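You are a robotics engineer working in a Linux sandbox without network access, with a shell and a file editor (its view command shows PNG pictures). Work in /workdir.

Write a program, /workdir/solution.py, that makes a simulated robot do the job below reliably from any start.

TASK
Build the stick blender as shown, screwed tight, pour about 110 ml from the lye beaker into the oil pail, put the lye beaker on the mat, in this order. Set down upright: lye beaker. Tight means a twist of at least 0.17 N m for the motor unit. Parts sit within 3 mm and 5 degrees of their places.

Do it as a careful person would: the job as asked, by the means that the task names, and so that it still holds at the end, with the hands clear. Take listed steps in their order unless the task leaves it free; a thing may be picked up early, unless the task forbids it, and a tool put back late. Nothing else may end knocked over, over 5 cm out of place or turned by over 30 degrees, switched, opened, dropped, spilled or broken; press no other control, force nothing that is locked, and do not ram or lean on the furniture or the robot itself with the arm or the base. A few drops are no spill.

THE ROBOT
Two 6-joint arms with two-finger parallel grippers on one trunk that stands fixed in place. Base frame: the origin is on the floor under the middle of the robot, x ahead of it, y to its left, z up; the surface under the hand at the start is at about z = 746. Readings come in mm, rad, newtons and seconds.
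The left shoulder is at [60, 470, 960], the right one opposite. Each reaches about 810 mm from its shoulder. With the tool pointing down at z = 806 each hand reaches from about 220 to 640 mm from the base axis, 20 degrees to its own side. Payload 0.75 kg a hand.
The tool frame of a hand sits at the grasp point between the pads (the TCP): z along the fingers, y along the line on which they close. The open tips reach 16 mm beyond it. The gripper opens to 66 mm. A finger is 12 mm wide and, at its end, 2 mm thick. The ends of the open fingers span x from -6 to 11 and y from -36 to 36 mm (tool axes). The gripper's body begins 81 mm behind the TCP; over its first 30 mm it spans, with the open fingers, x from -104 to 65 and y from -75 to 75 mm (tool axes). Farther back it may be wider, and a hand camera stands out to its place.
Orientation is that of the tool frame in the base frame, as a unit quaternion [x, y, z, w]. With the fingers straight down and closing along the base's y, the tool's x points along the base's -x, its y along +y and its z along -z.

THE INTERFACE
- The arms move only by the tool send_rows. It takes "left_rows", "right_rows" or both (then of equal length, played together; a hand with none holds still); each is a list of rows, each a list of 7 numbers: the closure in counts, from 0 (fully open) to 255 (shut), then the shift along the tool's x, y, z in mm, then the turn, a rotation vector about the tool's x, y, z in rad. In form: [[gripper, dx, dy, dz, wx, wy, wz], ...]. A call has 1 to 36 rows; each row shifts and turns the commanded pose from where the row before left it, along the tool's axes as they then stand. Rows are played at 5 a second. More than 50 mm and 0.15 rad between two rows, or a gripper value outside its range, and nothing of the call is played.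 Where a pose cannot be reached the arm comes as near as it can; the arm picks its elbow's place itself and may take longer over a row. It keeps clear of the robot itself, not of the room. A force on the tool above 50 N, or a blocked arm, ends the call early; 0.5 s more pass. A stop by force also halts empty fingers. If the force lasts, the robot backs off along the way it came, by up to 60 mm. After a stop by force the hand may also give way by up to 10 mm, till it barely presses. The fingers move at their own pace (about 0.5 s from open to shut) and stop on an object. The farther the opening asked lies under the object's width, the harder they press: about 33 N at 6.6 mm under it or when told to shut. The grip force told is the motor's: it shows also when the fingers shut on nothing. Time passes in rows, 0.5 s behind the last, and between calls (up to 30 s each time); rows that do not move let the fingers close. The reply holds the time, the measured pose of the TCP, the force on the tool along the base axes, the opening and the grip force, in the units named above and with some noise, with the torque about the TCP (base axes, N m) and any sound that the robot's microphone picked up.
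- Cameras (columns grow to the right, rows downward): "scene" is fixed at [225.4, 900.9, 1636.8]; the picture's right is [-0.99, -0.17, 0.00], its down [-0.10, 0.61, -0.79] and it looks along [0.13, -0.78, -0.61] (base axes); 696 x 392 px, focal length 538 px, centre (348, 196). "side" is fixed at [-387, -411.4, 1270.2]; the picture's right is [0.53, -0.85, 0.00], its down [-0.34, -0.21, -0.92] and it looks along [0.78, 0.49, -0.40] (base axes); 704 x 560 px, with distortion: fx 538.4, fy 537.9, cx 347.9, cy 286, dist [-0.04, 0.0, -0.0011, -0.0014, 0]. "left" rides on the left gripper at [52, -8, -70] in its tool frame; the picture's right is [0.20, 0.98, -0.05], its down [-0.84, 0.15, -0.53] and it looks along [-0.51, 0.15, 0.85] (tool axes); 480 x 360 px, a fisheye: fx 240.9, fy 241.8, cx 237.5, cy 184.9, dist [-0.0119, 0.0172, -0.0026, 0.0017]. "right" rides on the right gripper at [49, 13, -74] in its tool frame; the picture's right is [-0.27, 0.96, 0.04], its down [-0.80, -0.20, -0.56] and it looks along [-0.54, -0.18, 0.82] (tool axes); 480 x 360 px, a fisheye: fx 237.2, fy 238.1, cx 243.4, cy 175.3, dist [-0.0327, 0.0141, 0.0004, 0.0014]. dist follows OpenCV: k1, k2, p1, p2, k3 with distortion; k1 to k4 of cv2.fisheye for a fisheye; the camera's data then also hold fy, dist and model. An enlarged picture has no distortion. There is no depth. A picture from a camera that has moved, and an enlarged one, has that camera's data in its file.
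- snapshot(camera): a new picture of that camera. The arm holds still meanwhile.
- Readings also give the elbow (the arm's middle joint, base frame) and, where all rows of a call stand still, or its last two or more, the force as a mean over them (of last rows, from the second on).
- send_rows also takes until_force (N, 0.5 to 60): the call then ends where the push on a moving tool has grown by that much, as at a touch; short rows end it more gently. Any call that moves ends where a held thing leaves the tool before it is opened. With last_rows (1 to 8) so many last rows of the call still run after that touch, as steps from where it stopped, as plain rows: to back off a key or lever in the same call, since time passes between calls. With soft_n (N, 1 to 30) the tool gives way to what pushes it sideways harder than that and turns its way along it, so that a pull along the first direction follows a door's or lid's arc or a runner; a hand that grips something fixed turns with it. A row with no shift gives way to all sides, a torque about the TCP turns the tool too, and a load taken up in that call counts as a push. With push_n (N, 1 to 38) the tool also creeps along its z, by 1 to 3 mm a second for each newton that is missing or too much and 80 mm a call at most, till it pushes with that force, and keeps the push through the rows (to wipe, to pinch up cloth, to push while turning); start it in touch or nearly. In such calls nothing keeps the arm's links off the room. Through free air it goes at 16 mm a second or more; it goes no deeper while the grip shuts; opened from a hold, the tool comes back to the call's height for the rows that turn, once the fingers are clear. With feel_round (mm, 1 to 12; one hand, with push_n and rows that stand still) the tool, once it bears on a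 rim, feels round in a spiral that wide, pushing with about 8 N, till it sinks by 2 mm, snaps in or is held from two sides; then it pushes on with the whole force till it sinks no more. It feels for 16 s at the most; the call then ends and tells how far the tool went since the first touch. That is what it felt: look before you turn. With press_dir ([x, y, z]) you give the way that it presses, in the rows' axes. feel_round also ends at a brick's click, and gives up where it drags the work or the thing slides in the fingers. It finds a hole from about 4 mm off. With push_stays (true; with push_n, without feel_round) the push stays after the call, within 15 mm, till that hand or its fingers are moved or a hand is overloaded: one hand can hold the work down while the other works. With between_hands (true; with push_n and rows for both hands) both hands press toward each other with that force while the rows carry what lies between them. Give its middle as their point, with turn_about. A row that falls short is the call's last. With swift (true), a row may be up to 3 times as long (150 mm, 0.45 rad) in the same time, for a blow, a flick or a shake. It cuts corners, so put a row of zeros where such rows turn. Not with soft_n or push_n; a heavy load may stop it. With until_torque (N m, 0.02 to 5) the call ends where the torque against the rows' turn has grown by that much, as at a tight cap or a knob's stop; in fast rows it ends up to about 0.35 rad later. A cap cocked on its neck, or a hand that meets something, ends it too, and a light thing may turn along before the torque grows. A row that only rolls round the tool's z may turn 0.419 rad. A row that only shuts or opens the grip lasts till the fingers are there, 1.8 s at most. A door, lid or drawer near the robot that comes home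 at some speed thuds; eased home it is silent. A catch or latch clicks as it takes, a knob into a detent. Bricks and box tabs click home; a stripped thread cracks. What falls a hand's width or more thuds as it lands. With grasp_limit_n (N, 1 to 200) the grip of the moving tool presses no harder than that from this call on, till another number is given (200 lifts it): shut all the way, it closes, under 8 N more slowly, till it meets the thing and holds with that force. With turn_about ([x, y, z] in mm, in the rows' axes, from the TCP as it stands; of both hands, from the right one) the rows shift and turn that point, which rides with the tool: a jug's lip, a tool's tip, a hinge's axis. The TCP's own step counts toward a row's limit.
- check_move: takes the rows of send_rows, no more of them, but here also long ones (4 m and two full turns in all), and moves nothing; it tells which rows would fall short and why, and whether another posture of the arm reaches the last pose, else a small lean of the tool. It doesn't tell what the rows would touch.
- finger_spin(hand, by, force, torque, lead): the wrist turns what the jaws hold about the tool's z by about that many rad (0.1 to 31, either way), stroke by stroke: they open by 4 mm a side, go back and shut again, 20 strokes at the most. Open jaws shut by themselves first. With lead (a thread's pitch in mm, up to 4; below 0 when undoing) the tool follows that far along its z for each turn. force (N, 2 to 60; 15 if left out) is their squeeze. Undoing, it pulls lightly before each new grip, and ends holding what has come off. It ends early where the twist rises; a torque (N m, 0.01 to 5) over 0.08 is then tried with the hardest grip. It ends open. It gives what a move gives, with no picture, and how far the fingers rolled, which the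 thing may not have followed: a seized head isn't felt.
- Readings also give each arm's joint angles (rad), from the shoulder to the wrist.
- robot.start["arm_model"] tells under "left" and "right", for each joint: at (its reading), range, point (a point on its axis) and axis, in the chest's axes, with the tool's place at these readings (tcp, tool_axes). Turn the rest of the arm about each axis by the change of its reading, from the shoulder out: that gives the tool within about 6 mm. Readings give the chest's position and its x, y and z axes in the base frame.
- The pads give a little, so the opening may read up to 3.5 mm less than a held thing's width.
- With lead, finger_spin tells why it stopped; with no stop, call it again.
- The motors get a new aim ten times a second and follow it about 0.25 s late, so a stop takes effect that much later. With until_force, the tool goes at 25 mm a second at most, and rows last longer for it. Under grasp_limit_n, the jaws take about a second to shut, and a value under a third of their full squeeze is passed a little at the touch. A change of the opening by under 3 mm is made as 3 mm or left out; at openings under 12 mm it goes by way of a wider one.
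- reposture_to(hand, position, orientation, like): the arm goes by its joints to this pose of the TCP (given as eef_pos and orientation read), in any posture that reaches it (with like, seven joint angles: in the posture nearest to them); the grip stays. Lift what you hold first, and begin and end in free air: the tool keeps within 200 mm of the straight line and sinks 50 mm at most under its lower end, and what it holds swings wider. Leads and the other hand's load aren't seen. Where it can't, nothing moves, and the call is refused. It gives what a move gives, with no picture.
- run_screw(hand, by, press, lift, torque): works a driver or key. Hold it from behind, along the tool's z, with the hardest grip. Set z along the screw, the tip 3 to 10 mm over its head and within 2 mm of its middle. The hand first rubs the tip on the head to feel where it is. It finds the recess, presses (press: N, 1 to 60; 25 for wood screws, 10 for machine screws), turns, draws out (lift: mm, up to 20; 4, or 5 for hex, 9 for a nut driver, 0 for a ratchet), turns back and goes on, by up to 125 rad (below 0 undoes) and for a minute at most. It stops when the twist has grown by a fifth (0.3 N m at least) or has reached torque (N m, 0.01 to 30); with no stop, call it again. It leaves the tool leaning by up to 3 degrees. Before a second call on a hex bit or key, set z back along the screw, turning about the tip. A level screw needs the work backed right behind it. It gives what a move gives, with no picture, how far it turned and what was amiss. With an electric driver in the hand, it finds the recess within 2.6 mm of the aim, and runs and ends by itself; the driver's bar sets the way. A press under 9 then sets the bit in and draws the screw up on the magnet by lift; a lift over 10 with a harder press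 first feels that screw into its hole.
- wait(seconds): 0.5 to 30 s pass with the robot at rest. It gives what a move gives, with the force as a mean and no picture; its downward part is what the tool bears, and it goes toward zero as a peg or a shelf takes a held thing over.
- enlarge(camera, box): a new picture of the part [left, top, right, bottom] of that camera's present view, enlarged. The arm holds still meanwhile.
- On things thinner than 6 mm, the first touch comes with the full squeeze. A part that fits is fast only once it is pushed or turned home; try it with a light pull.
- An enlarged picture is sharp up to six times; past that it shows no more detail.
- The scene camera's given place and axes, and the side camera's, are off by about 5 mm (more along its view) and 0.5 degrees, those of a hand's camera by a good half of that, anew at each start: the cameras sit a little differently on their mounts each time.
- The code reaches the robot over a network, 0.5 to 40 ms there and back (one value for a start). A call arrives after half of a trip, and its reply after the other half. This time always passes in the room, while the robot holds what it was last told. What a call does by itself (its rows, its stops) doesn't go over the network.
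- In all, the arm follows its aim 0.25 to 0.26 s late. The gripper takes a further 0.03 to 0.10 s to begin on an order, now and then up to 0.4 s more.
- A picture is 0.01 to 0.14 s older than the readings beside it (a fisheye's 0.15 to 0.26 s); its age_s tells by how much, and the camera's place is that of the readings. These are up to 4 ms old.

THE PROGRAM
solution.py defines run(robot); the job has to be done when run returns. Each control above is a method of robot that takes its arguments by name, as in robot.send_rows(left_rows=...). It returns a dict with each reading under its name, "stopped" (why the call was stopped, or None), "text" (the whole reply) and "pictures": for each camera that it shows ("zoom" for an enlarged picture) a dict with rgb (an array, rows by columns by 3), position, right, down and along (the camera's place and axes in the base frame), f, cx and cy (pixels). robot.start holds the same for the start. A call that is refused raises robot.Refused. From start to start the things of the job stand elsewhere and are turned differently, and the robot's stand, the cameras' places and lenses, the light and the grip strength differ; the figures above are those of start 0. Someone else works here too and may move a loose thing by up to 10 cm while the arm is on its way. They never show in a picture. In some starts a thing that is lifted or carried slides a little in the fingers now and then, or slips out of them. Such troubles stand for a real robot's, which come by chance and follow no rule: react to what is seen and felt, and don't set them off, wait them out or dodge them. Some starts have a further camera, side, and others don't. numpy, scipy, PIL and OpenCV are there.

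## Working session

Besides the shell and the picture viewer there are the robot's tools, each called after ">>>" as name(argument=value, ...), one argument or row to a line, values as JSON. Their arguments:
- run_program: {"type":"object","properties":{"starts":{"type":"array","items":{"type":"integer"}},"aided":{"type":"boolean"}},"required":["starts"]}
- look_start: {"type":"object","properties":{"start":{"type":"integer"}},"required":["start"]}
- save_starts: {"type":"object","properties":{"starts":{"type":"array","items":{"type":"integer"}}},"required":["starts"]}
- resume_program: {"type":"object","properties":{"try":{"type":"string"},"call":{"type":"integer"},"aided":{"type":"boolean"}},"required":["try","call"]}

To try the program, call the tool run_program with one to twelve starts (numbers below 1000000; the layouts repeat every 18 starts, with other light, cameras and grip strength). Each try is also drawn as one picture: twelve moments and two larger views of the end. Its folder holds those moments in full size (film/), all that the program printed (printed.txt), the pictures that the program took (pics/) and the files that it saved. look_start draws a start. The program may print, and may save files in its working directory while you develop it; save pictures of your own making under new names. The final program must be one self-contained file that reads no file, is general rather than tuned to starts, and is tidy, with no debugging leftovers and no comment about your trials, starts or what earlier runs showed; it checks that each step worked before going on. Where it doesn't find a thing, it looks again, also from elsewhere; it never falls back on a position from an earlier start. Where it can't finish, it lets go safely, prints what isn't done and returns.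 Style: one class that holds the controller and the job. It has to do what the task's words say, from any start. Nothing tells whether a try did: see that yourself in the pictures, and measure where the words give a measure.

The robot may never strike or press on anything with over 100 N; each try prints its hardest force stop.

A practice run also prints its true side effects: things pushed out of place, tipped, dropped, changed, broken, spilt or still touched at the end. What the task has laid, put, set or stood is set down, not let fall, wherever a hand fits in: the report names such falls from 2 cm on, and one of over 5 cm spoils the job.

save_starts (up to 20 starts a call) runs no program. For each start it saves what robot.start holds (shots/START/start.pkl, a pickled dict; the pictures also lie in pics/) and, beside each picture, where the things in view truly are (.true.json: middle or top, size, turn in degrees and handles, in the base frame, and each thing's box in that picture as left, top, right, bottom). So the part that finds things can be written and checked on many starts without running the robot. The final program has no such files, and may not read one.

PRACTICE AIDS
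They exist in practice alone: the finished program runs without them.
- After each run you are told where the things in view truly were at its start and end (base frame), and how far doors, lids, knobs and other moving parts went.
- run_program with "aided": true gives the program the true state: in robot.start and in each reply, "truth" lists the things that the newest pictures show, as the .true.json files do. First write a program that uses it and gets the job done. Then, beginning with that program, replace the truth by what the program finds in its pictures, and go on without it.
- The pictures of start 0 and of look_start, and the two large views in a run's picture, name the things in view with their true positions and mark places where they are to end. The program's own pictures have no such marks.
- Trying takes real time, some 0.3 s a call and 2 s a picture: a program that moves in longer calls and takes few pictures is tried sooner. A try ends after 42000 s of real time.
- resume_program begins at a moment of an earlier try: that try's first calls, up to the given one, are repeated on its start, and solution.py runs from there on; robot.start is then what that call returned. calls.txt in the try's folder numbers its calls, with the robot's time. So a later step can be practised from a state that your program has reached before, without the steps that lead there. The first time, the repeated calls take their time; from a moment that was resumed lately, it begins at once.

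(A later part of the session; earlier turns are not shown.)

```bash
cd /workdir/src && cat p3_ctl.py
```

```text
# ----------------------------------------------------------------------------------------- the job

TABLE_HEIGHT = 746.0  # roughly, in the base frame
WORK_AREA = np.array([[200.0, -520.0], [700.0, 620.0]])  # two corners
LEAFLET_AREA = np.array([[560.0, -200.0], [800.0, 480.0]])
SURVEY_SPOTS = np.array([[430, -260, 30], [330, 60, 30], [540, 60, 30], [330, 380, 30], [540, 380, 30]], float)
SURVEY_FLOOR = 255.0  # the arms stay above this till they know what stands on the table
GAZE = 0.25  # a hand's camera sees past the fingers at this angle to them
CRUISE_HEIGHT = 185.0  # above every loose thing
TRAVEL_ROOM = 25.0
JOINT_LEVERS = np.array([450, 450, 380, 150, 200, 80])  # about how far the hand moves, per rad
SLACK = np.array([0.3] * 3 + [7e-4] * 3)  # how far a calibrated camera may still be off in one picture
CELL = 8  # pixels
PARTS = ("rod", "shaft", "coupling", "motor", "battery")  # in the leaflet's order
KIT = ("jig", *PARTS)
APPROACH, LIFT, HOVER = 65.0, 45.0, 16.0
MARGINS = (6.0, 1.0, -3.0)  # between the arms and the things: as a rule, and where there is no other way
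TIGHT = 0.17  # N m
TWIST_NOISE = 0.035  # N m, of one reading
THREAD = 50  # the most that it takes to screw the motor on, in steps of SPINS
PRESSES = (3, 3, 9, 15, 20, 25, 29, 33, 37, 41, 45, 49, 53)  # tried one after the other till a part clicks
SCREW_PRESS, FORCE_LIMIT = 26.0, 40.0
HELPING_GAP = 50.0
DOSE = 110.0  # ml
CARRY_HEIGHT = 116.0  # of the beaker's foot: above the pail
LIP_INSET, RIM_GAP = 33.0, 14.0  # how far the beaker's lip is inside the pail's rim, and its wall from that rim
TILTS = np.radians(np.arange(1, 91))
NO_FORCE = np.zeros(3)
STROKE, SHORT_STROKE = 9, 3  # in screwing, in steps of SPINS
SPINS = np.radians(np.arange(0, 360, 10))

# How each thing is handled; heights are those of a kit of scale 1.
#   grip, width: where on its axis the pads take it, and how thick it is there
#   pitches: the angles between the fingers and its cross-section that serve, the best first
#   onto, entry, seat: what it goes onto, and the heights of its foot where it meets that and where it sits
#   rests: how far above its seat it stops before it is clicked or screwed home
HANDLING = {
    "rod": Record(grip=115, width=8, weight=0.5, pitches=(0.9, 0.7, 1.1, 0.5, 0.3, 0.1),
                  onto="jig", entry=28, seat=24, rests=0),
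    "shaft": Record(grip=68, width=25, weight=0.8, pitches=(0.6, 0.75, 0.45, 0.3, 0.15),
                    onto="rod", entry=170, seat=16, rests=0),
    "coupling": Record(grip=13.5, width=19, weight=0.1, pitches=(1.1, 0.9, 1.3, 1.5, 0.75, 0.65),
                       onto="rod", entry=170, seat=161, rests=7.5),
    "motor": Record(grip=69, width=54, weight=3.5, pitches=(0.35, 0.2, 0.5, 0.65, 0.05, 0.8, -0.1),
                    onto="shaft", entry=181, seat=144, rests=4),
    "battery": Record(grip=31, width=54, weight=1.2, pitches=(0.6, 0.45, 0.8, 1.0, 1.2, 1.4),
                      onto="motor", entry=269, seat=260, rests=8),
    "beaker": Record(grip=57, width=54, weight=1.6, pitches=(0.45, 0.3, 0.6, 0.8, 1.0)),
}
PARKED = np.array([0.0, -0.45, 1.75, 0.0, 1.3, 0.0])


def cheapest(options):
    return min(options, key=lambda option: option.cost, default=Record(cost=np.inf))


def stroke_lengths(costs, q):
    """For each spin, through how many of the next clockwise ones the hand can go on with ease."""
    eased = (costs < np.inf) & (strain(q) < 1.2)
    linked = eased & np.roll(eased, 1) & (abs(q - np.roll(q, 1, 0)).max(1) < 0.5)
    return np.cumprod([np.roll(linked, steps) for steps in range(STROKE)], axis=0).sum(0)


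def leg(start, end):
    """The corners of a joint move between two postures: while the wrist is nearly straight, it alone moves."""
    if start[4] * np.sign(end[4]) > 0.25:
        return np.array([start, end])
    before, after = np.maximum([abs(start[4]) - 0.3, abs(end[4]) - 0.3], [0, 1e-3])
    corners = np.tile(start + (end - start) * before / (before + after), (2, 1))
    corners[:, 4] = np.clip([start[4], end[4]], -0.3, 0.3)
    return np.array([start, *corners, end])


def postures_along(corners):
    return np.vstack([np.linspace(start, end, 3 + int(norm((end - start) * JOINT_LEVERS) / 14))
                      for start, end in zip(corners, corners[1:])])


class BlenderJob:
    """The controller of both arms and all cameras, and the job that they do."""

    def __init__(self, robot):
        self.robot = robot
        self.random = np.random.default_rng(0)
        self.table = unknown([10], TABLE_HEIGHT)
        self.kit_scale = unknown([0.06], 1.0)
        self.floor = SURVEY_FLOOR
        self.margin = MARGINS[0]
        self.things = {}
        self.fill = self.oil_level = None
        self.heard = ""
        self.at_rest = False
        self.arms = {}
        for hand in SHOULDERS:
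            q = read_joints(robot.start, hand)
            self.arms[hand] = Record(
                name=hand, q=q, aim=q, aim_checks=0, way=np.ones(6), bias=np.zeros((2, 6)), stickiness=0.9,
                closure=0.0, gap=robot.start[hand + "_finger_gap"], force=0.0, twist=0.0,
                load=0.0, held=None, sweep=[],
                offsets=unknown(np.radians([1.2, 0.5, 0.7, 3, 2, 2])), base=unknown([6, 6, 3]),
                drift=unknown(np.radians([0.1, 0.1, 0.1, 0.6, 0.4, 0.3])),  # further offsets, near the present posture
                sag=unknown([0, 5e-4, 1e-3, 2e-3, 2e-3, 0], np.array([0, 0, 1.7e-3, 3e-3, 1e-3, 0])))
        self.cameras = {}
        for name, picture in robot.start["pictures"].items():
            arm = self.arms.get(name)
            self.cameras[name] = Record(
                name=name, arm=arm, mount=self.mount_of(arm, picture), fisheye=picture.get("model") == "fisheye",
                focal=picture["f"], centre=np.array([picture["cx"], picture["cy"]]),
                size=np.array(picture["rgb"].shape[1::-1]),
                error=unknown([3] * 3 + [0.005] * 3 if arm else [7] * 3 + [0.009] * 3))

    # ------------------------------------------------------------------------- where everything is

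    @staticmethod
    def misreading(arm, q):
        return arm.offsets.value + arm.drift.value + arm.sag.value * weight_torques(q, arm.load)

    def frames(self, arm, q):
        """Where an arm's links truly are when its joints read q."""
        true = q + self.misreading(arm, q)
        return shift(SHOULDERS[arm.name] + arm.base.value - UP * self.table.value) @ link_frames(true)

    def tool(self, arm, q=None):
        return self.frames(arm, arm.q if q is None else q)[..., 5, :, :]

    def joints(self, arm, tool, bend):
        """What the joints read when the tool truly has this pose."""
        true = joints_for(shift(UP * self.table.value - SHOULDERS[arm.name] - arm.base.value) @ tool, bend)
        return true - self.misreading(arm, true)

    def other(self, arm):
        return next(other for other in self.arms.values() if other is not arm)

    def posture(self):
        return {hand: Record(q=arm.q, gap=arm.gap) for hand, arm in self.arms.items()}

    @staticmethod
    def mount_of(arm, picture):
        """A camera's given pose, on its hand or in the base frame."""
        carrier = shift(SHOULDERS[arm.name]) @ tool_frame(arm.q) if arm else IDENTITY
        return inv(carrier) @ picture_pose(picture)

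    def camera_pose(self, camera, mount, posture):
        carrier = self.tool(camera.arm, posture[camera.name].q) if camera.arm else shift(-UP * self.table.value)
        return carrier @ mount @ step_pose(camera.error.value)

    def look_pose(self, look):
        return self.camera_pose(look.camera, look.mount, look.posture) @ inv(step_pose(look.slack))

    def pose(self, thing):
        """A thing's frame: the origin at the middle of its foot, z along its axis."""
        carrier = self.tool(thing.holder) if thing.holder else IDENTITY
        return carrier @ thing.pose @ step_pose(thing.nudge.value)

    def shape_frame(self, thing, pose=None):
        return (self.pose(thing) if pose is None else pose) @ np.diag([thing.scale.value[0]] * 3 + [1])

    def point_of(self, thing, height):
        """A point on a thing's axis; the height is that of its unscaled shape."""
        return apply(self.shape_frame(thing), UP[None] * height)[0]

    def middle(self, thing):
        return self.point_of(thing, thing.form.height / 2)

    def balls(self, arm, q, gap):
        frames = self.frames(arm, q)[..., BODY.link, :3, :]
        centres = BODY.centre + np.outer(BODY.jaw, [0, gap / 2, 0])
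        return np.einsum("...nij,nj->...ni", frames[..., :3], centres) + frames[..., 3]

    def bulk(self, arm, q, gap=None, cargo=None):
        """The balls of an arm and its cargo (a thing and its pose in the tool frame) at a list of postures."""
        centres, radii = self.balls(arm, q, arm.gap if gap is None else gap), BODY.radius
        if cargo or arm.held:
            thing, hold = cargo or (arm.held, arm.held.pose)
            ends = min(thing.form.radius, thing.form.height / 2)
            axis = np.outer(np.linspace(ends, thing.form.height - ends, 5), UP)
            centres = np.concatenate([centres, apply(self.shape_frame(thing, self.tool(arm, q) @ hold), axis)], 1)
            radii = np.append(radii, [1.1 * thing.form.radius * thing.scale.value] * 5)
        return centres, radii

    def height(self, arm, q):
        """How high the lowest point of a forearm, its hand and its cargo is, at each of a list of postures."""
        centres, radii = self.bulk(arm, q)
        return (centres[..., Z] - radii)[:, np.count_nonzero(BODY.link <= 1):].min(1)

    def room(self, arm, q, gap=None, touching=(), cargo=None):
        """How much room an arm has beyond the safety margins, at each of a list of postures.

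        The fingers and the cargo may meet the things named in touching.
        """
        centres, radii = self.bulk(arm, q, gap, cargo)
        tips = np.append(BODY.jaw != 0, np.ones(len(radii) - len(BODY.jaw), bool))
        trunk = np.count_nonzero(BODY.link <= 1)
        hand = slice(np.count_nonzero(BODY.link < 5), None)
        limits = [balls_apart(centres[:, hand], radii[hand], centres[:, :trunk], radii[:trunk]) - 10,
                  5 * ((centres[..., Z] - radii)[:, trunk:len(BODY.jaw)].min(1) - self.floor + 1.7 - 0.7 * self.margin)]
        centres, radii, tips = centres[:, trunk:], radii[trunk:], tips[trunk:]
        low, high = PLATFORM - UP * self.table.value
        limits.append((norm(centres - np.clip(centres, low, high), axis=-1) - radii).min(1) - 8)
        other = self.other(arm)
        others, other_radii = self.bulk(other, np.array(other.sweep or [other.q]))
        limits += [balls_apart(centres, radii, balls, other_radii) - 12 for balls in others]
        for thing in self.things.values():
            if thing is not (cargo[0] if cargo else arm.held):
                points = apply(inv(self.shape_frame(thing)), centres)
                distances = distance_to(thing.form, points) * thing.scale.value - radii
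                limits.append(distances[:, ~(tips & (thing.name in touching))].min(1) - self.margin)
        return np.minimum.reduce(limits)

    # ------------------------------------------------------------------------------ moving the arms

    def call(self, control, **arguments):
        reply = getattr(self.robot, control)(**arguments)
        for hand, arm in self.arms.items():
            if hand + "_eef_pos" in reply:
                arm.q, arm.gap = read_joints(reply, hand), reply[hand + "_finger_gap"]
                arm.force, arm.twist = norm(reply[hand + "_contact_force"]), reply[hand + "_ft_torque"][Z]
        self.heard += " ".join(line for line in reply["text"].splitlines() if "heard" in line)
        return reply

    def pause(self, seconds=0.5):
        self.call("wait", seconds=seconds)
        self.at_rest = True

    def play(self, arm, aims, **options):
        """Sends the rows that take an arm's commanded joints straight from one aim to the next."""
        path = [arm.aim]
        for aim in aims:
            frames = tool_frame(np.linspace(path[-1], aim, 9))
            steps = 8 * step_between(frames[:-1], frames[1:])
            count = 1 + int(max(norm(steps[:, :3], axis=1).max() / 42, norm(steps[:, 3:], axis=1).max() / 0.125,
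                                abs(aim - path[-1]).max() / 0.2))
            path.extend(np.linspace(path[-1], aim, count + 1)[1:])
        frames = tool_frame(np.array(path))
        rows = [[float(arm.closure), *step] for step in step_between(frames[:-1], frames[1:]).tolist()]
        arm.aim, self.at_rest = path[-1], False
        for first in range(0, len(rows), 36):
            reply = self.call("send_rows", **{arm.name + "_rows": rows[first:first + 36]}, **options)
            if reply["stopped"] or "short by" in reply["text"]:
                arm.aim, arm.aim_checks = arm.q + (0 if reply["stopped"] else self.lead(arm, arm.q, arm.way)), 0
                break
        if reply["stopped"]:
            raise RuntimeError(f"the {arm.name} arm was stopped: {reply['stopped']}")

    @staticmethod
    def lead(arm, q, way):
        """How far the aim has to be ahead of joints that are to come to rest at q, moving that way."""
        weight = weight_torques(q, arm.load)
        friction = arm.stickiness * (FRICTION + LOADED_FRICTION * abs(weight))
        return way * friction - SOFTNESS * weight + np.where(way > 0, *arm.bias)

    @staticmethod
    def learn(arm, target):
        """Corrects the leads by how far the joints have come to rest from their target."""
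        arm.bias[(arm.way < 0).astype(int), range(6)] += 0.45 * np.clip(target - arm.q, -0.015, 0.015)

    @staticmethod
    def check_aim(arm, target):
        """After a long move, corrects the reckoning of the commanded pose, which is never told, and of the friction."""
        miss, friction = target - arm.q, arm.way * FRICTION
        arm.aim_checks += 1
        arm.aim = arm.aim - miss / min(arm.aim_checks, 8)
        if arm.aim_checks > 2:
            arm.stickiness = np.clip(arm.stickiness + 0.1 * (miss @ friction) / (friction @ friction), 0.4, 1.6)

    def follow(self, arm, path, force=None):
        """Moves along a path of joints: in free air, learning from the miss, or else bearing with a force."""
        q, aims = arm.q, []
        for target in path:
            bearing = 0 if force is None else SOFTNESS * torques(link_frames(target), force)
            moves = abs(target - q) > 6e-4
            way = np.where(moves, np.sign(target - q), arm.way)
            if not aims and (way != arm.way).any():  # joints that turn back first take up their play
                aims.append(np.where(way != arm.way, q + self.lead(arm, q, way) - 0.002 * way + bearing, arm.aim))
            aims.append(target + self.lead(arm, target, way) + bearing)
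            q, arm.way = np.where(moves, target, q), way
        self.play(arm, aims + aims[-1:])
        if arm.q[4] * arm.aim[4] < 0:
            arm.aim = joints_for(tool_frame(arm.aim), np.sign(arm.q[4]))
        elif force is None:
            self.learn(arm, path[-1])

    def path_through(self, arm, tools):
        path = self.joints(arm, tools, np.sign(arm.q[4]))
        smooth = abs(np.diff(np.vstack([arm.q, path]), axis=0)) < 0.6
        if not (smooth & (path > JOINT_LOW - 0.1) & (path < JOINT_HIGH + 0.1)).all():
            raise RuntimeError(f"the {arm.name} arm cannot follow its path")
        return path

    def line(self, arm, goal, force=None, stride=15.0):
        """Moves the tool straight to a pose, slowing down toward it."""
        start = self.tool(arm)
        step = step_between(start, goal)
        length = max(norm(step[:3]), 200 * norm(step[3:]), 1e-6)
        left = [0.0]
        while left[0] + min(stride, 2 + left[0]) < length:
            left.insert(0, left[0] + min(stride, 2 + left[0]))
        self.follow(arm, self.path_through(arm, poses_between(start, goal, 1 - np.array(left) / length)), force)

    def settle(self, arm, goal, point=PAD, within=0.5):
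        """Moves the tool to a pose and corrects it till a point of the tool frame is where it should be."""
        misses = []
        for attempt in range(14):
            step = step_between(goal @ shift(point), self.tool(arm) @ shift(point))
            miss = goal[:3, :3] @ step[:3]
            if norm(miss[:2]) < within * (1 + attempt / 12) and abs(miss[Z]) < 1.8 and norm(step[3:]) < 0.015:
                return
            misses.append(miss)
            if attempt >= 4 and min(misses[-4:] @ unit(miss)) > 4:
                raise RuntimeError(f"something holds the {arm.name} arm back")
            self.line(arm, goal)

    def route(self, arm, goal):
        """Postures between which straight joint moves lead to the goal with room to spare."""
        ends = np.array([arm.q, goal])
        ends_room = self.room(arm, ends)

        def is_clear(postures):
            away = norm((postures[:, None] - ends) * JOINT_LEVERS, axis=-1)
            return self.room(arm, postures) > np.minimum(TRAVEL_ROOM, (ends_room - 4 + 0.12 * away).min(1))

        for count in (60, 300):
            nodes = arm.q + self.random.random((count, 1)) * (goal - arm.q) + self.random.random((count, 1)) * (
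                self.random.normal([0, -0.4, -0.1, 0, 0, 0], [0.5, 0.4, 0.4, 0.7, 0.7, 0.5], (count, 6)))
            nodes = nodes[strain(nodes) < np.inf]
            nodes = np.vstack([ends, nodes[is_clear(nodes)]])
            costs = norm((nodes[:, None] - nodes) * JOINT_LEVERS, axis=-1) + 80
            costs += 300 * (np.outer(nodes[:, 4], nodes[:, 4]) < 0)
            checked = set()
            while True:
                total, towards = dijkstra(costs, indices=1, return_predecessors=True)
                if total[0] == np.inf:
                    break
                chain = [0]
                while chain[-1] != 1:
                    chain.append(towards[chain[-1]])
                for a, b in zip(chain, chain[1:]):
                    if (a, b) not in checked and not is_clear(postures_along(leg(nodes[a], nodes[b]))).all():
                        costs[a, b] = costs[b, a] = np.inf
                        break
                    checked.add((a, b))
                else:
                    return nodes[chain[1:]]
        raise RuntimeError(f"the {arm.name} arm finds no free way")

    def go(self, arm, goal):
        for _ in range(6):
            miss = step_between(tool_frame(arm.q), tool_frame(goal))
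            if norm(miss[:3]) < 18 and norm(miss[3:]) < 0.07 and abs(arm.q - goal).max() < 0.2:
                return
            arm.bias = np.zeros((2, 6))
            for posture in self.route(arm, goal):
                corners = leg(arm.q, posture)
                self.follow(arm, [*corners[1:-1], posture + 0.04 * unit(corners[-2] - posture), posture], NO_FORCE)
                if abs(arm.q - posture).max() > 0.28:
                    break
                self.check_aim(arm, posture)
        raise RuntimeError(f"the {arm.name} arm does not get where it is sent")

    def raised(self, arm, q):
        """A posture with the shoulder lifted till the hand is at cruising height, or as far as there is room."""
        postures = q - np.outer(np.arange(0, max(q[1] - JOINT_LOW[1], 0.01), 0.05), np.arange(6) == 1)
        low = self.height(arm, postures) < CRUISE_HEIGHT
        room = self.room(arm, postures)
        return postures[np.append(low[:-1] & (room[1:] > min(room[0], TRAVEL_ROOM) - 2), False).argmin()]

    def travel(self, arm, goal):
        """Goes to a posture by way of cruising height."""
        if abs(arm.q - goal).max() > 0.25:
            arm.drift.value[:] = 0
            self.go(arm, self.raised(arm, arm.q))
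            self.go(arm, self.raised(arm, goal))
        self.go(arm, goal)

    def park(self, arm):
        self.travel(arm, PARKED)

    def park_both(self):
        for arm in self.arms.values():
            self.park(arm)

    def rate_paths(self, arm, tools, start=None, bends=(1, -1), load=0.0, **conditions):
        """For each of a list of tool paths its cost (infinite if it cannot be followed) and its joints.

        With a start posture, each path is led by a straight line from there.
        """
        if start is not None:
            lead_in = [poses_between(self.tool(arm, start), path[0], np.arange(8) / 8) for path in tools]
            tools, bends = np.concatenate([lead_in, tools], 1), np.sign(start[4:5])
        q = np.array([self.joints(arm, tools, bend) for bend in bends])
        costs = np.where(abs(np.diff(q, axis=2)).max((2, 3)) < 0.9, strain(q).mean(2), np.inf)
        able = costs < np.inf
        if able.any():
            room = self.room(arm, q[able].reshape(-1, 6), **conditions).reshape(able.sum(), -1).min(1)
            overload = np.maximum(weight_torques(q[able], load)[..., 1].max(1) - EASY_LIFT, 0)
            costs[able] += np.where(room > 0, 8 / (8 + abs(room)), np.inf) + 2.5 * overload ** 2
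        return costs.min(0), q[costs.argmin(0), np.arange(len(tools))]

    def set_gap(self, arm, gap, **options):
        arm.closure = float(np.clip(255 * (1 - gap / OPENING), 0, 255))
        self.play(arm, [arm.aim], **options)
```

```bash
cd /workdir/src && sed -n 1,260p p4_see.py
```

```text
    # --------------------------------------------------------------------------------------- seeing

    def look(self, camera, target, width):
        """An enlarged picture of a place, as a list that is empty if the camera does not point there."""
        posture = self.posture()
        seen = apply(inv(self.camera_pose(camera, camera.mount, posture)), target[None])[0]
        angle = np.arctan2(norm(seen[:2]), seen[Z])
        pixel = camera.centre + camera.focal * unit(seen[:2]) * (angle if camera.fisheye else np.tan(angle))
        if angle > 0.95 or (pixel < 0).any() or (pixel > camera.size).any():
            return []
        half = np.clip(camera.focal * np.arctan(width / 2 / norm(seen)), camera.size[1] / 12, camera.size[0] / 4)
        pixel = np.clip(pixel, half + 1, camera.size - half - 1)
        if not self.at_rest:
            self.pause()
        box = [*(pixel - half).tolist(), *(pixel + half).tolist()]
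        picture = self.call("enlarge", camera=camera.name, box=box)["pictures"]["zoom"]
        look = develop(picture)
        look.camera, look.mount, look.posture = camera, self.mount_of(camera.arm, picture), self.posture()
        look.slack = np.zeros(6)
        return [look]

    def vantages(self, arm, target, distances, pitches):
        """Free postures from which a hand's camera faces a target, and the camera's places in them."""
        azimuth, pitch, roll, distance = self.random.uniform(*zip((-np.pi, np.pi), pitches, (-1.2, 1.2), distances), (4000, 4)).T
        gaze = shift(target) @ heading(azimuth, pitch, roll) @ shift(np.outer(-distance, UP))
        tools = gaze @ turn(Y, GAZE) @ shift(-place(self.cameras[arm.name].mount))
        q = self.joints(arm, tools, 1)
        easy = np.flatnonzero(strain(q) < 0.5)[:600]
        free = easy[self.room(arm, q[easy]) > TRAVEL_ROOM] if len(easy) else easy
        return q[free], place(gaze)[free]

    def fixed_cameras(self):
        return [camera for camera in self.cameras.values() if not camera.arm]

    def glance(self, target, width, arms):
        """Pictures of a place from the fixed cameras and those of the given arms."""
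        cameras = self.fixed_cameras() + [self.cameras[arm.name] for arm in arms]
        return [look for camera in cameras for look in self.look(camera, target, width)]

    def watch(self, arm, points, pitches):
        """Brings a hand's camera to where it sees the points past the other arm, and from another side than that."""
        other, target = self.other(arm), points.mean(0)
        postures, eyes = self.vantages(arm, target, (190, 480), pitches)
        if len(postures):
            posture = {other.name: Record(q=[other.q, *other.sweep][-1], gap=other.gap)}
            aside = abs(np.cross(unit((eyes - target) * [1, 1, 0]), unit(self.tool(other)[:3, Z] * [1, 1, 0]))[:, Z])
            merits = aside - norm(eyes - target, axis=1) / 400 - strain(postures) - 0.15 * norm(postures - arm.q, axis=1)
            shortlist = np.argsort(-merits)[:80]
            best = max(shortlist, key=lambda i: merits[i] - 3 * self.hidden(points, eyes[i], posture).mean())
            self.travel(arm, postures[best])

    def overlook(self, arm, thing, near):
        """Brings a hand near a posture, but above all loose things and to where its camera sees one of them."""
        target = self.middle(thing)
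        postures, eyes = self.vantages(arm, target, (240, 430), (0.7, 1.45))
        if not len(postures):
            raise RuntimeError(f"the {arm.name} hand gets no view of the {thing.name}")
        too_low = np.maximum(CRUISE_HEIGHT - self.height(arm, postures), 0)
        shortlist = np.argsort(norm((postures - near) * JOINT_LEVERS, axis=1) + 20 * too_low)[:12]
        self.travel(arm, postures[min(shortlist, key=lambda i: self.hidden(target[None], eyes[i], {}, thing)[0])])

    def look_past_arms(self, best_shares):
        """Pictures from the fixed cameras of those parts of the work area that show better than they have so far."""
        looks, patch = [], np.column_stack(grid(*[np.arange(-120, 121, 40)] * 2, 0))
        for camera, spot in itertools.product(self.fixed_cameras(), SURVEY_SPOTS):
            eye = place(self.camera_pose(camera, camera.mount, {}))
            share = 1 - self.hidden(spot + patch, eye, self.posture()).mean()
            if share > best_shares.get((camera.name, *spot), 0) + 0.15:
                best_shares[(camera.name, *spot)] = share
                looks += self.look(camera, spot, 330)
        return looks

    def tour(self, arms):
        """Pictures of the whole work area from all cameras, the hands' from postures that differ widely."""
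        best_shares = {}
        looks = self.look_past_arms(best_shares)
        for arm in arms:
            self.park(arm)
        for arm in arms:
            target = np.array([430, 40 + SHOULDERS[arm.name][Y] / 8, 0])
            postures, _ = self.vantages(arm, target, (380, 560), (0.65, 1.4))
            stations = [postures[0]]
            while len(stations) < 6:
                apart = norm((postures[:, None] - stations) / postures.std(0), axis=-1)
                stations.append(postures[apart.min(1).argmax()])
            while stations:
                self.travel(arm, stations.pop(norm((stations - arm.q) * JOINT_LEVERS, axis=1).argmin()))
                looks += [look for spot in SURVEY_SPOTS for look in self.look(self.cameras[arm.name], spot, 380)]
                looks += self.look_past_arms(best_shares)
            self.park(arm)
        return looks

    def hidden(self, points, eye, posture, besides=None):
        """Which of the points the robot or a thing hides from the eye."""
        hidden = np.zeros(len(points), bool)
        for hand, arm in posture.items():
            hidden |= behind_balls(points, eye, self.balls(self.arms[hand], arm.q, arm.gap), BODY.radius)
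        rise = (PLATFORM[1, Z] - self.table.value - points[:, Z]) / (eye[Z] - points[:, Z])
        hidden |= (rise > 0) & (rise < 1) & (points[:, X] + rise * (eye[X] - points[:, X]) < PLATFORM[1, X])
        for thing in self.things.values():
            if thing is besides or thing.name == "beaker":
                continue
            inside = apply(inv(self.shape_frame(thing)), np.vstack([points, eye]))
            middle, rays = UP * thing.form.height / 2 - inside[-1], unit(inside[:-1] - inside[-1])
            near = np.flatnonzero(middle @ middle - (rays @ middle) ** 2 < (thing.form.radius + 3) ** 2 + thing.form.height ** 2 / 4)
            if len(near):
                hidden[near] |= hides(thing.form, inside[near], inside[-1], swell=2)
        return hidden

    def sight(self, look, thing):
        """The edge points of a thing that a picture should show, or None."""
        camera, frame = self.look_pose(look), self.shape_frame(thing)
        seen = inv(camera) @ frame
        extent = max(thing.form.radius, thing.form.height / 2)
        middle = apply(seen, UP[None] * thing.form.height / 2)[0]
        if middle[Z] < 5 or (abs(project(look, middle) - look.size / 2) > look.size / 2 + 1.5 * extent * look.focal / middle[Z]).any():
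            return None
        points, directions = outline(thing.form, place(inv(seen)), np.sqrt(extent) / 2)
        shown = in_frame(look, project(look, apply(seen, points)))
        shown[shown] = ~self.hidden(apply(frame, points[shown]), place(camera), look.posture, besides=thing)
        return Record(look=look, thing=thing, points=points[shown], directions=directions[shown]) if shown.sum() > 5 else None

    def fit(self, looks, things, reaches, shared=(), slack=SLACK):
        """Adjusts the things' poses, and the shared unknowns, till their outlines lie on the pictures' edges.

        Each round looks for edges within one of the reaches (mm). Gives each thing's share of edges found.
        """
        sights = [(i, k, sight) for i, look in enumerate(looks) for k, thing in enumerate(things)
                  for sight in [self.sight(look, thing)] if sight]
        slots = [(numbers, i) for numbers in [*shared, *(thing.nudge for thing in things)] for i in np.flatnonzero(numbers.spread)]
        spread = np.array([numbers.spread[i] for numbers, i in slots])
        count = len(slots)

        def state():
            cameras = inv(np.array([self.look_pose(look) for look in looks]))
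            return cameras[:, None] @ np.array([self.shape_frame(thing) for thing in things])

        seen, rates, found = state(), [], np.zeros((len(things), 2))
        for (numbers, i), change in zip(slots, spread * 1e-4):
            numbers.value[i] += change
            motion = (state() @ inv(seen) - IDENTITY) / change
            rates.append(motion[..., [X, Y, Z, Z, X, Y], [3, 3, 3, Y, Z, X]])  # as a shift and a turn
            numbers.value[i] -= change
        rates = np.stack(rates, -1)
        for reach in reaches:
            slacks = np.array([look.slack for look in looks])
            trust = 1 / (1 + ((slacks / slack) ** 2).sum(1, keepdims=True) / 20)
            prior = np.append(spread ** -2, trust / slack ** 2)
            normal = np.diag(prior)
            pull = -prior * np.append([numbers.value[i] - numbers.expected[i] for numbers, i in slots], slacks)
            found[:] = 0
            for i, k, sight in sights:
                jacobian, offsets, weights, agreement = edge_equations(sight, seen[i, k], reach)
                chain = np.hstack([rates[i, k], np.eye(6)])
                columns = np.append(np.arange(count), count + 6 * i + np.arange(6))
                normal[np.ix_(columns, columns)] += chain.T @ (jacobian.T * weights @ jacobian) @ chain
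                pull[columns] += (weights * offsets) @ jacobian @ chain
                found[k] += agreement.sum(), len(agreement)
            change = np.linalg.solve(normal, pull)
            for (numbers, i), amount in zip(slots, change):
                numbers.value[i] += amount
            for look, amount in zip(looks, change[count:].reshape(-1, 6)):
                look.slack = look.slack + amount
            seen = state()
        return found[:, 0] / (found[:, 1] + 10)

    def open_cells(self, look, thing):
        """A coarse map of the parts of a picture where neither the robot nor a known thing would hide a thing."""
        camera = self.look_pose(look)
        rows, columns = (np.arange(CELL / 2, extent + CELL, CELL) for extent in look.size[::-1])
        pixels = np.column_stack(grid(rows, columns)[::-1])
        rays = unit(np.column_stack([(pixels - look.centre) / look.focal, np.ones(len(pixels))])) @ camera[:3, :3].T
        if thing.holder or thing.seated:
            depths = norm(self.middle(thing) - place(camera))
        else:
            depths = camera[Z, 3] / np.maximum(-rays[:, Z:], 0.05)
        hidden = self.hidden(place(camera) + rays * depths, place(camera), look.posture, thing)
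        return cv2.dilate(hidden.reshape(len(rows), -1).astype(np.uint8), None) == 0

    def views(self, looks, thing):
        return [(look, inv(self.look_pose(look)), self.open_cells(look, thing)) for look in looks]

    def support(self, thing, views, pose, offsets, blur, unseen=0.0):
        """How well the pictures' edges bear out a thing at a pose, for each of a list of shifts of that pose.

        Where little of the thing would show, the result tends to the value of unseen.
        """
        frame, doubt = self.shape_frame(thing, pose), 0.2 + 0.03 * len(views)
        total, weight = np.zeros((2, len(offsets)))
        extent = max(thing.form.radius, thing.form.height / 2)
        for look, into, cells in views:
            seen = into @ frame
            middle = apply(seen, UP[None] * thing.form.height / 2)[0]
            span = (extent + abs(offsets).max()) * look.focal / max(middle[Z], 1)
            if middle[Z] < 30 or (abs(project(look, middle) - look.size / 2) > look.size / 2 + span).any():
                continue
            points, directions = outline(thing.form, place(inv(seen)), extent / 7 + 3)
            points = apply(seen, points)
            normals = edge_normals(look, points, directions @ seen[:3, :3].T)
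            pixels = project(look, points + (offsets @ into[:3, :3].T)[:, None])
            framed = in_frame(look, pixels)
            cell = (pixels * framed[..., None] / CELL).astype(int)
            shown = framed & cells[cell[..., 1], cell[..., 0]]
            total += (edge_support(look, pixels, normals, blur * look.focal / middle[Z]) * shown).mean(1)
            weight += shown.mean(1)
            doubt = doubt + 0.2 * (framed ^ shown).mean(1)
        return (total + unseen * doubt) / (weight + doubt)

    def search(self, thing, looks, stance, yaws, area, heights=(0.0,)):
        """The likeliest pose of a thing in an area, and its support.

        The stance is its pose at the origin, and yaws is the range of turns about the vertical that look different.
        """
        views = self.views(looks, thing)
        extent = max(thing.form.radius, thing.form.height / 2)
        stride = 4 + extent / 9

        def best_near(spot, yaw, tile, views):
            scores = self.support(thing, views, shift(spot) @ turn(Z, yaw) @ stance, tile, stride / 2)
            return scores.max(), spot + tile[scores.argmax()], yaw

        tile = np.column_stack(grid(*[(np.arange(12) - 5.5) * stride] * 2, heights))
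        tiles = [np.mean(ends) + 12 * stride * (np.arange(count) - (count - 1) / 2)
                 for ends, count in zip(area.T, np.ceil(np.ptp(area, axis=0) / (12 * stride)))]
        some_views = [views[i] for i in self.random.permutation(len(views))[:28]]
        candidates = [best_near([x, y, 0], yaw, tile, some_views)
                      for yaw, x, y in zip(*grid(np.arange(yaws[0], yaws[1] + 1e-3, 2 * stride / extent), *tiles))]
        for keep in (8, 4):
            stride /= 2.5
            ticks = np.arange(-4, 5) * stride
            tile = np.column_stack(grid(ticks, ticks, ticks[2:-2] * 1.5 if len(heights) > 1 else 0))
            turns = ticks[3:-3] * 1.7 / extent if yaws[1] > yaws[0] else [0]
            best = sorted(candidates, key=lambda candidate: -candidate[0])[:keep]
            candidates = [max((best_near(spot, yaw + more, tile, views) for more in turns), key=lambda candidate: candidate[0])
                          for _, spot, yaw in best]
        score, spot, yaw = max(candidates, key=lambda candidate: candidate[0])
        return shift(spot) @ turn(Z, yaw) @ stance, score

    def new_thing(self, name):
        scale = self.kit_scale if name in KIT else unknown([0.05 if name == "leaflet" else 0], 1.0)
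        return Record(name=name, form=SHAPES[name], scale=scale, clarity=0.3 if name == "beaker" else 0.4,
                      false_alarms=0, ground=0.0, holder=None, seated=False, fast=False, lost=False)

    @staticmethod
    def put(thing, pose, spread, holder=None):
        """Notes where a thing is, and how freely a fit may shift and turn it along its own axes."""
        thing.pose, thing.nudge, thing.holder = pose, unknown(spread), holder

    def find(self, thing, looks, area):
        """Searches an area of the table for a thing and, if it is there, notes its pose."""
        if thing.name == "leaflet":
            stance, yaws = LEAFLET_STANCE, (-0.5, 0.5)
        else:
            stance, yaws = shift(UP * thing.ground), (0, 0 if thing.form.slab is None else np.pi / 2)
        finds = [self.search(thing, looks, stance, yaws, area)]
        if thing.name == "motor" or thing.name in PARTS and finds[0][1] < 0.7 * thing.clarity:
            finds.append(self.search(thing, looks, lying_stance(thing.form, thing.scale.value), (0, 2 * np.pi), area))
        pose, score = max(finds, key=lambda find: find[1])
        if score < 0.5 * thing.clarity:
            return False
```

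```bash
cd /workdir/src && sed -n 261,460p p4_see.py
```

```text
        if thing.name == "leaflet":
            self.put(thing, pose, LEANING)
        elif pose[Z, Z] < 0.5:
            self.put(thing, self.dark_end_first(thing, looks, pose) if thing.name == "motor" else pose, LYING)
        else:
            self.put(thing, pose, STANDING if thing.form.slab is None else SQUARE)
        self.things[thing.name], thing.lost = thing, False
        return True

    def dark_end_first(self, thing, looks, pose):
        """The pose of the motor, turned end for end if the dark band of its foot shows at the other end."""
        frame, contrast = self.shape_frame(thing, pose), 0.0
        for look in looks:
            camera = self.look_pose(look)
            facing = unit(place(inv(frame) @ camera) * [1, 1, 0]) * thing.form.radius
            points = apply(frame, facing + np.outer([7, thing.form.height - 7], UP))
            pixels = project(look, apply(inv(camera), points))
            if in_frame(look, pixels).all() and not self.hidden(points, place(camera), look.posture, thing).any():
                contrast += np.diff(colours_at(look, pixels)[:, 0])[0]
        return pose if contrast >= 0 else pose @ shift(UP * thing.form.height * thing.scale.value) @ turn(X, np.pi)

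    def presence(self, thing, looks, unseen=0.0):
        """The support for a thing where it is thought to be, give or take a little."""
        offsets = np.column_stack(grid(*[np.arange(-2.0, 3.0)] * 2, 0))
        return self.support(thing, self.views(looks, thing), self.pose(thing), offsets, 0.8, unseen).max()

    def calibration(self):
        """The unknowns of the robot, the table and the kit."""
        return [self.table, self.kit_scale, *(camera.error for camera in self.cameras.values()),
                *(numbers for arm in self.arms.values() for numbers in (arm.offsets, arm.base, arm.sag))]

    def align_on_pail(self, looks):
        """Calibrates roughly: the pail is found in each picture by itself, then all are made to agree."""
        pail = self.new_thing("pail")
        finds = [self.search(pail, [look], IDENTITY, (0, 0), WORK_AREA, np.arange(-48, 49, 16)) for look in looks]
        places, scores = np.array([place(pose) for pose, _ in finds]), np.array([score for _, score in finds])
        centre = np.median(places[np.argsort(-scores)[:15]], axis=0) * [1, 1, 0]
        self.put(pail, shift(centre), STANDING)
        chosen = np.flatnonzero((scores > 0.33) & (norm(places - centre, axis=1) < 110))
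        for i in chosen:
            looks[i].slack[:3] = (places[i] - centre) @ self.look_pose(looks[i])[:3, :3]
        for looseness in (30, 6, 2):
            self.fit([looks[i] for i in chosen], [pail], [4, 3, 3, 2], self.calibration(), SLACK * looseness)
        for look in looks:
            look.slack = np.zeros(6)
        self.things["pail"] = pail
        return self.fit(looks, [pail], [5, 4, 3, 2, 2], self.calibration(), SLACK * 2)[0]

    def size_kit(self, looks):
        """Finds the kit's scale from the jig."""
        jig, area, scales, scores = self.new_thing("jig"), WORK_AREA, np.arange(0.88, 1.13, 0.02), []
        finds = []
        for self.kit_scale.value[0] in scales[3:-1:3]:
            finds.append(self.search(jig, looks, IDENTITY, (0, np.pi / 2), area))
        pose, views = max(finds, key=lambda find: find[1])[0], self.views(looks, jig)
        for self.kit_scale.value[0] in scales:
            scores.append(self.support(jig, views, pose, np.column_stack(grid(*[np.arange(-5.0, 6.0)] * 2, 0)), 0.8).max())
        self.kit_scale.value[0] = scales[np.argmax(scores)]

    def align_camera(self, camera, looks):
        """Pans and tilts a fixed camera's estimate to where all the things together match its pictures best."""
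        looks, pose = [look for look in looks if look.camera is camera], self.camera_pose(camera, camera.mount, {})
        turns = np.column_stack(grid(*[np.arange(-16, 17) * 0.002] * 2, 0))
        scores = 0
        for look in looks:
            look.slack = np.zeros(6)
        for thing in self.things.values():
            offsets = np.cross(turns @ pose[:3, :3].T, self.middle(thing) - place(pose))
            scores += self.support(thing, self.views(looks, thing), self.pose(thing), offsets, 2.0)
        camera.error.value[3:] -= turns[scores.argmax()]

    def survey(self):
        """Finds all the things and calibrates the arms and cameras on them."""
        looks = self.tour(self.arms.values())
        self.things = {}
        for numbers in self.calibration():
            numbers.value[:] = numbers.expected
        self.align_on_pail(looks)
        self.size_kit(looks)
        for thing in map(self.new_thing, list(SHAPES)[1:]):
            if not self.find(thing, looks, LEAFLET_AREA if thing.name == "leaflet" else WORK_AREA):
                raise RuntimeError(f"the {thing.name} is not found")
            if thing.name == "leaflet":
                self.fit(looks, [thing], [8, 6, 4, 3, 2], [thing.scale])
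            elif thing.name in ("jig", "shaft", "motor"):
                self.calibrate(looks, [4, 3, 3, 2, 1.5])
        for camera in self.fixed_cameras():
            self.align_camera(camera, looks)
        self.calibrate(looks, [3, 2, 1.5, 1, 1, 0.7, 0.7])
        for thing in self.things.values():
            thing.clarity = self.presence(thing, looks)
        level = self.level_in(self.things["beaker"], looks, np.arange(56, 90, 0.1)) - MENISCUS["beaker"]
        self.fill = volume("beaker", BEAKER_FLOOR, level)
        self.put(self.things["jig"], self.pose(self.things["jig"]), FIXED)
        self.things["jig"].seated = self.things["leaflet"].seated = True
        self.floor = 0.0

    def calibrate(self, looks, reaches):
        self.fit(looks, [thing for thing in self.things.values() if thing.name != "leaflet"], reaches, self.calibration())

    def refine(self, looks, names):
        """Fits some things, and the arms as they now stand, to new pictures."""
        drifts = [arm.drift for arm in self.arms.values()]
        self.fit(looks, [self.things[name] for name in names], [3, 2.5, 2, 1.5, 1, 0.7, 0.5, 0.5], drifts)

    def find_again(self, arm, thing):
        """Looks for a thing that has gone from its place: first round that place, then all over the table."""
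        spot, looks = self.middle(thing) * [1, 1, 0], []
        del self.things[thing.name]
        floor, self.floor = self.floor, thing.form.height * thing.scale.value[0]
        try:
            postures, eyes = self.vantages(arm, spot, (330, 520), (0.7, 1.4))
            visited = [spot + UP * 400]
            for _ in range(min(4, len(postures))):
                best = (norm(eyes[:, None] - visited, axis=-1).min(1) - 60 * norm(postures - arm.q, axis=1)).argmax()
                visited.append(eyes[best])
                self.travel(arm, postures[best])
                looks += self.glance(spot + UP * 40, 380, [arm])
                if len(visited) > 2 and self.find(thing, looks, spot[:2] + [[-130], [130]]):
                    break
            else:
                looks = self.tour([free for free in self.arms.values() if not free.held])
                if not self.find(thing, looks, WORK_AREA):
                    raise RuntimeError(f"the {thing.name} is nowhere to be seen")
        finally:
            self.things[thing.name], self.floor = thing, floor
        self.fit(looks, [thing], [2, 1.5, 1, 1])

    def still_in_place(self, arm, thing, width):
        """Checks with a free hand that a thing and its loose neighbours have not been moved; finds those that have."""
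        looks = self.glance(self.middle(thing), width, [other for other in self.arms.values() if other is arm or other.held])
        near = [other for other in self.things.values()
                if not other.seated and not other.holder and norm(self.middle(other) - self.middle(thing)) < 250]
        gone = [other for other in near if self.presence(other, looks, float(other is not thing))
                < 0.45 * other.clarity / max(1, other.false_alarms)]
        for other in gone:
            before = self.middle(other)
            self.find_again(arm, other)
            other.false_alarms += norm(self.middle(other) - before) < 6
        if not gone:
            self.refine(looks, [thing.name, "jig"])
        return not gone

    def find_in_hand(self, thing, looks):
        """Notes how a held thing has slid or swung between the pads, and gives its support."""
        tool, views, pose = self.tool(thing.holder), self.views(looks, thing), self.pose(thing)
        pads = tool @ shift(PAD)

        def best_near(swing, slide, tile, blur):
            swung = pads @ turn(Y, swing) @ inv(pads) @ pose
            scores = self.support(thing, views, swung, (slide + tile) @ swung[:3, :3].T, blur)
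            scores -= 0.002 * norm(slide + tile, axis=1) + 0.15 * abs(swing)
            return scores.max(), swing, slide + tile[scores.argmax()]

        coarse = np.column_stack(grid(np.arange(-10, 11, 2), 0, np.arange(-24, 25, 2)))
        candidates = [best_near(swing, 0, coarse, 1.3) for swing in np.arange(-10, 11) * 0.035]
        candidates = sorted(candidates, key=lambda candidate: -candidate[0])[:3] + [(0, 0, 0)]
        fine = np.column_stack(grid(np.arange(-3, 4), np.arange(-2, 3), np.arange(-3, 4))) * 0.8
        score, swing, slide = max((best_near(swing + more, slide, fine, 0.6) for _, swing, slide in candidates
                                   for more in np.arange(-2, 3) * 0.012), key=lambda candidate: candidate[0])
        self.put(thing, inv(tool) @ pads @ turn(Y, swing) @ inv(pads) @ pose @ shift(slide), HELD, thing.holder)
        return score

    def measure_held(self, thing, below):
        """Looks at a held thing and at the things below it from all sides, and fits them."""
        size = thing.form.height * thing.scale.value[0]
        looks = self.glance(self.middle(thing) - UP * 30, size + 100, self.arms.values())
        if not self.grips(thing.holder, thing):
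            raise RuntimeError(f"the {thing.name} has left the hand")
        self.find_in_hand(thing, looks)
        self.refine(looks, [thing.name, *below])

    def level_in(self, vessel, looks, levels):
        """At which of the levels the edge of the liquid shows on a vessel's wall."""
        heights, angles = grid(levels, SPINS)
        points = bore(vessel.name, heights)[:, None] * spoke(angles) + np.outer(heights, UP)
        total, weight = np.zeros((2, len(levels)))
        for look in [look for look in looks if self.sight(look, vessel)]:
            camera = self.look_pose(look)
            seen = inv(camera) @ self.pose(vessel)
            pixels = project(look, apply(seen, points))
            normals = edge_normals(look, apply(seen, points), spoke(angles + np.pi / 2) @ seen[:3, :3].T)
            if vessel.name == "beaker":  # it is clear, but for its red print
                redness = colours_at(look, pixels)[:, 1].reshape(len(levels), -1)
                covered = cv2.dilate(np.uint8(redness > np.median(redness) + 6), np.ones((41, 3))).ravel() > 0
            else:
                covered = hides(vessel.form, points, place(inv(seen)))
            shown = in_frame(look, pixels) & ~covered
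            shown[shown] = ~self.hidden(apply(self.pose(vessel), points[shown]), place(camera), look.posture, vessel)
            total += (edge_support(look, pixels, normals, 0.5) * shown).reshape(len(levels), -1).sum(1)
            weight += shown.reshape(len(levels), -1).sum(1)
        support = np.convolve(total / (weight + 0.15 * weight.max() + 10), np.hanning(19), "same")
        if vessel.name == "beaker":  # and is unlikely to hold far more than the dose
            support *= np.linspace(1, 0.5, len(levels))
        self.profile = support / 9
        return levels[support.argmax()]
```

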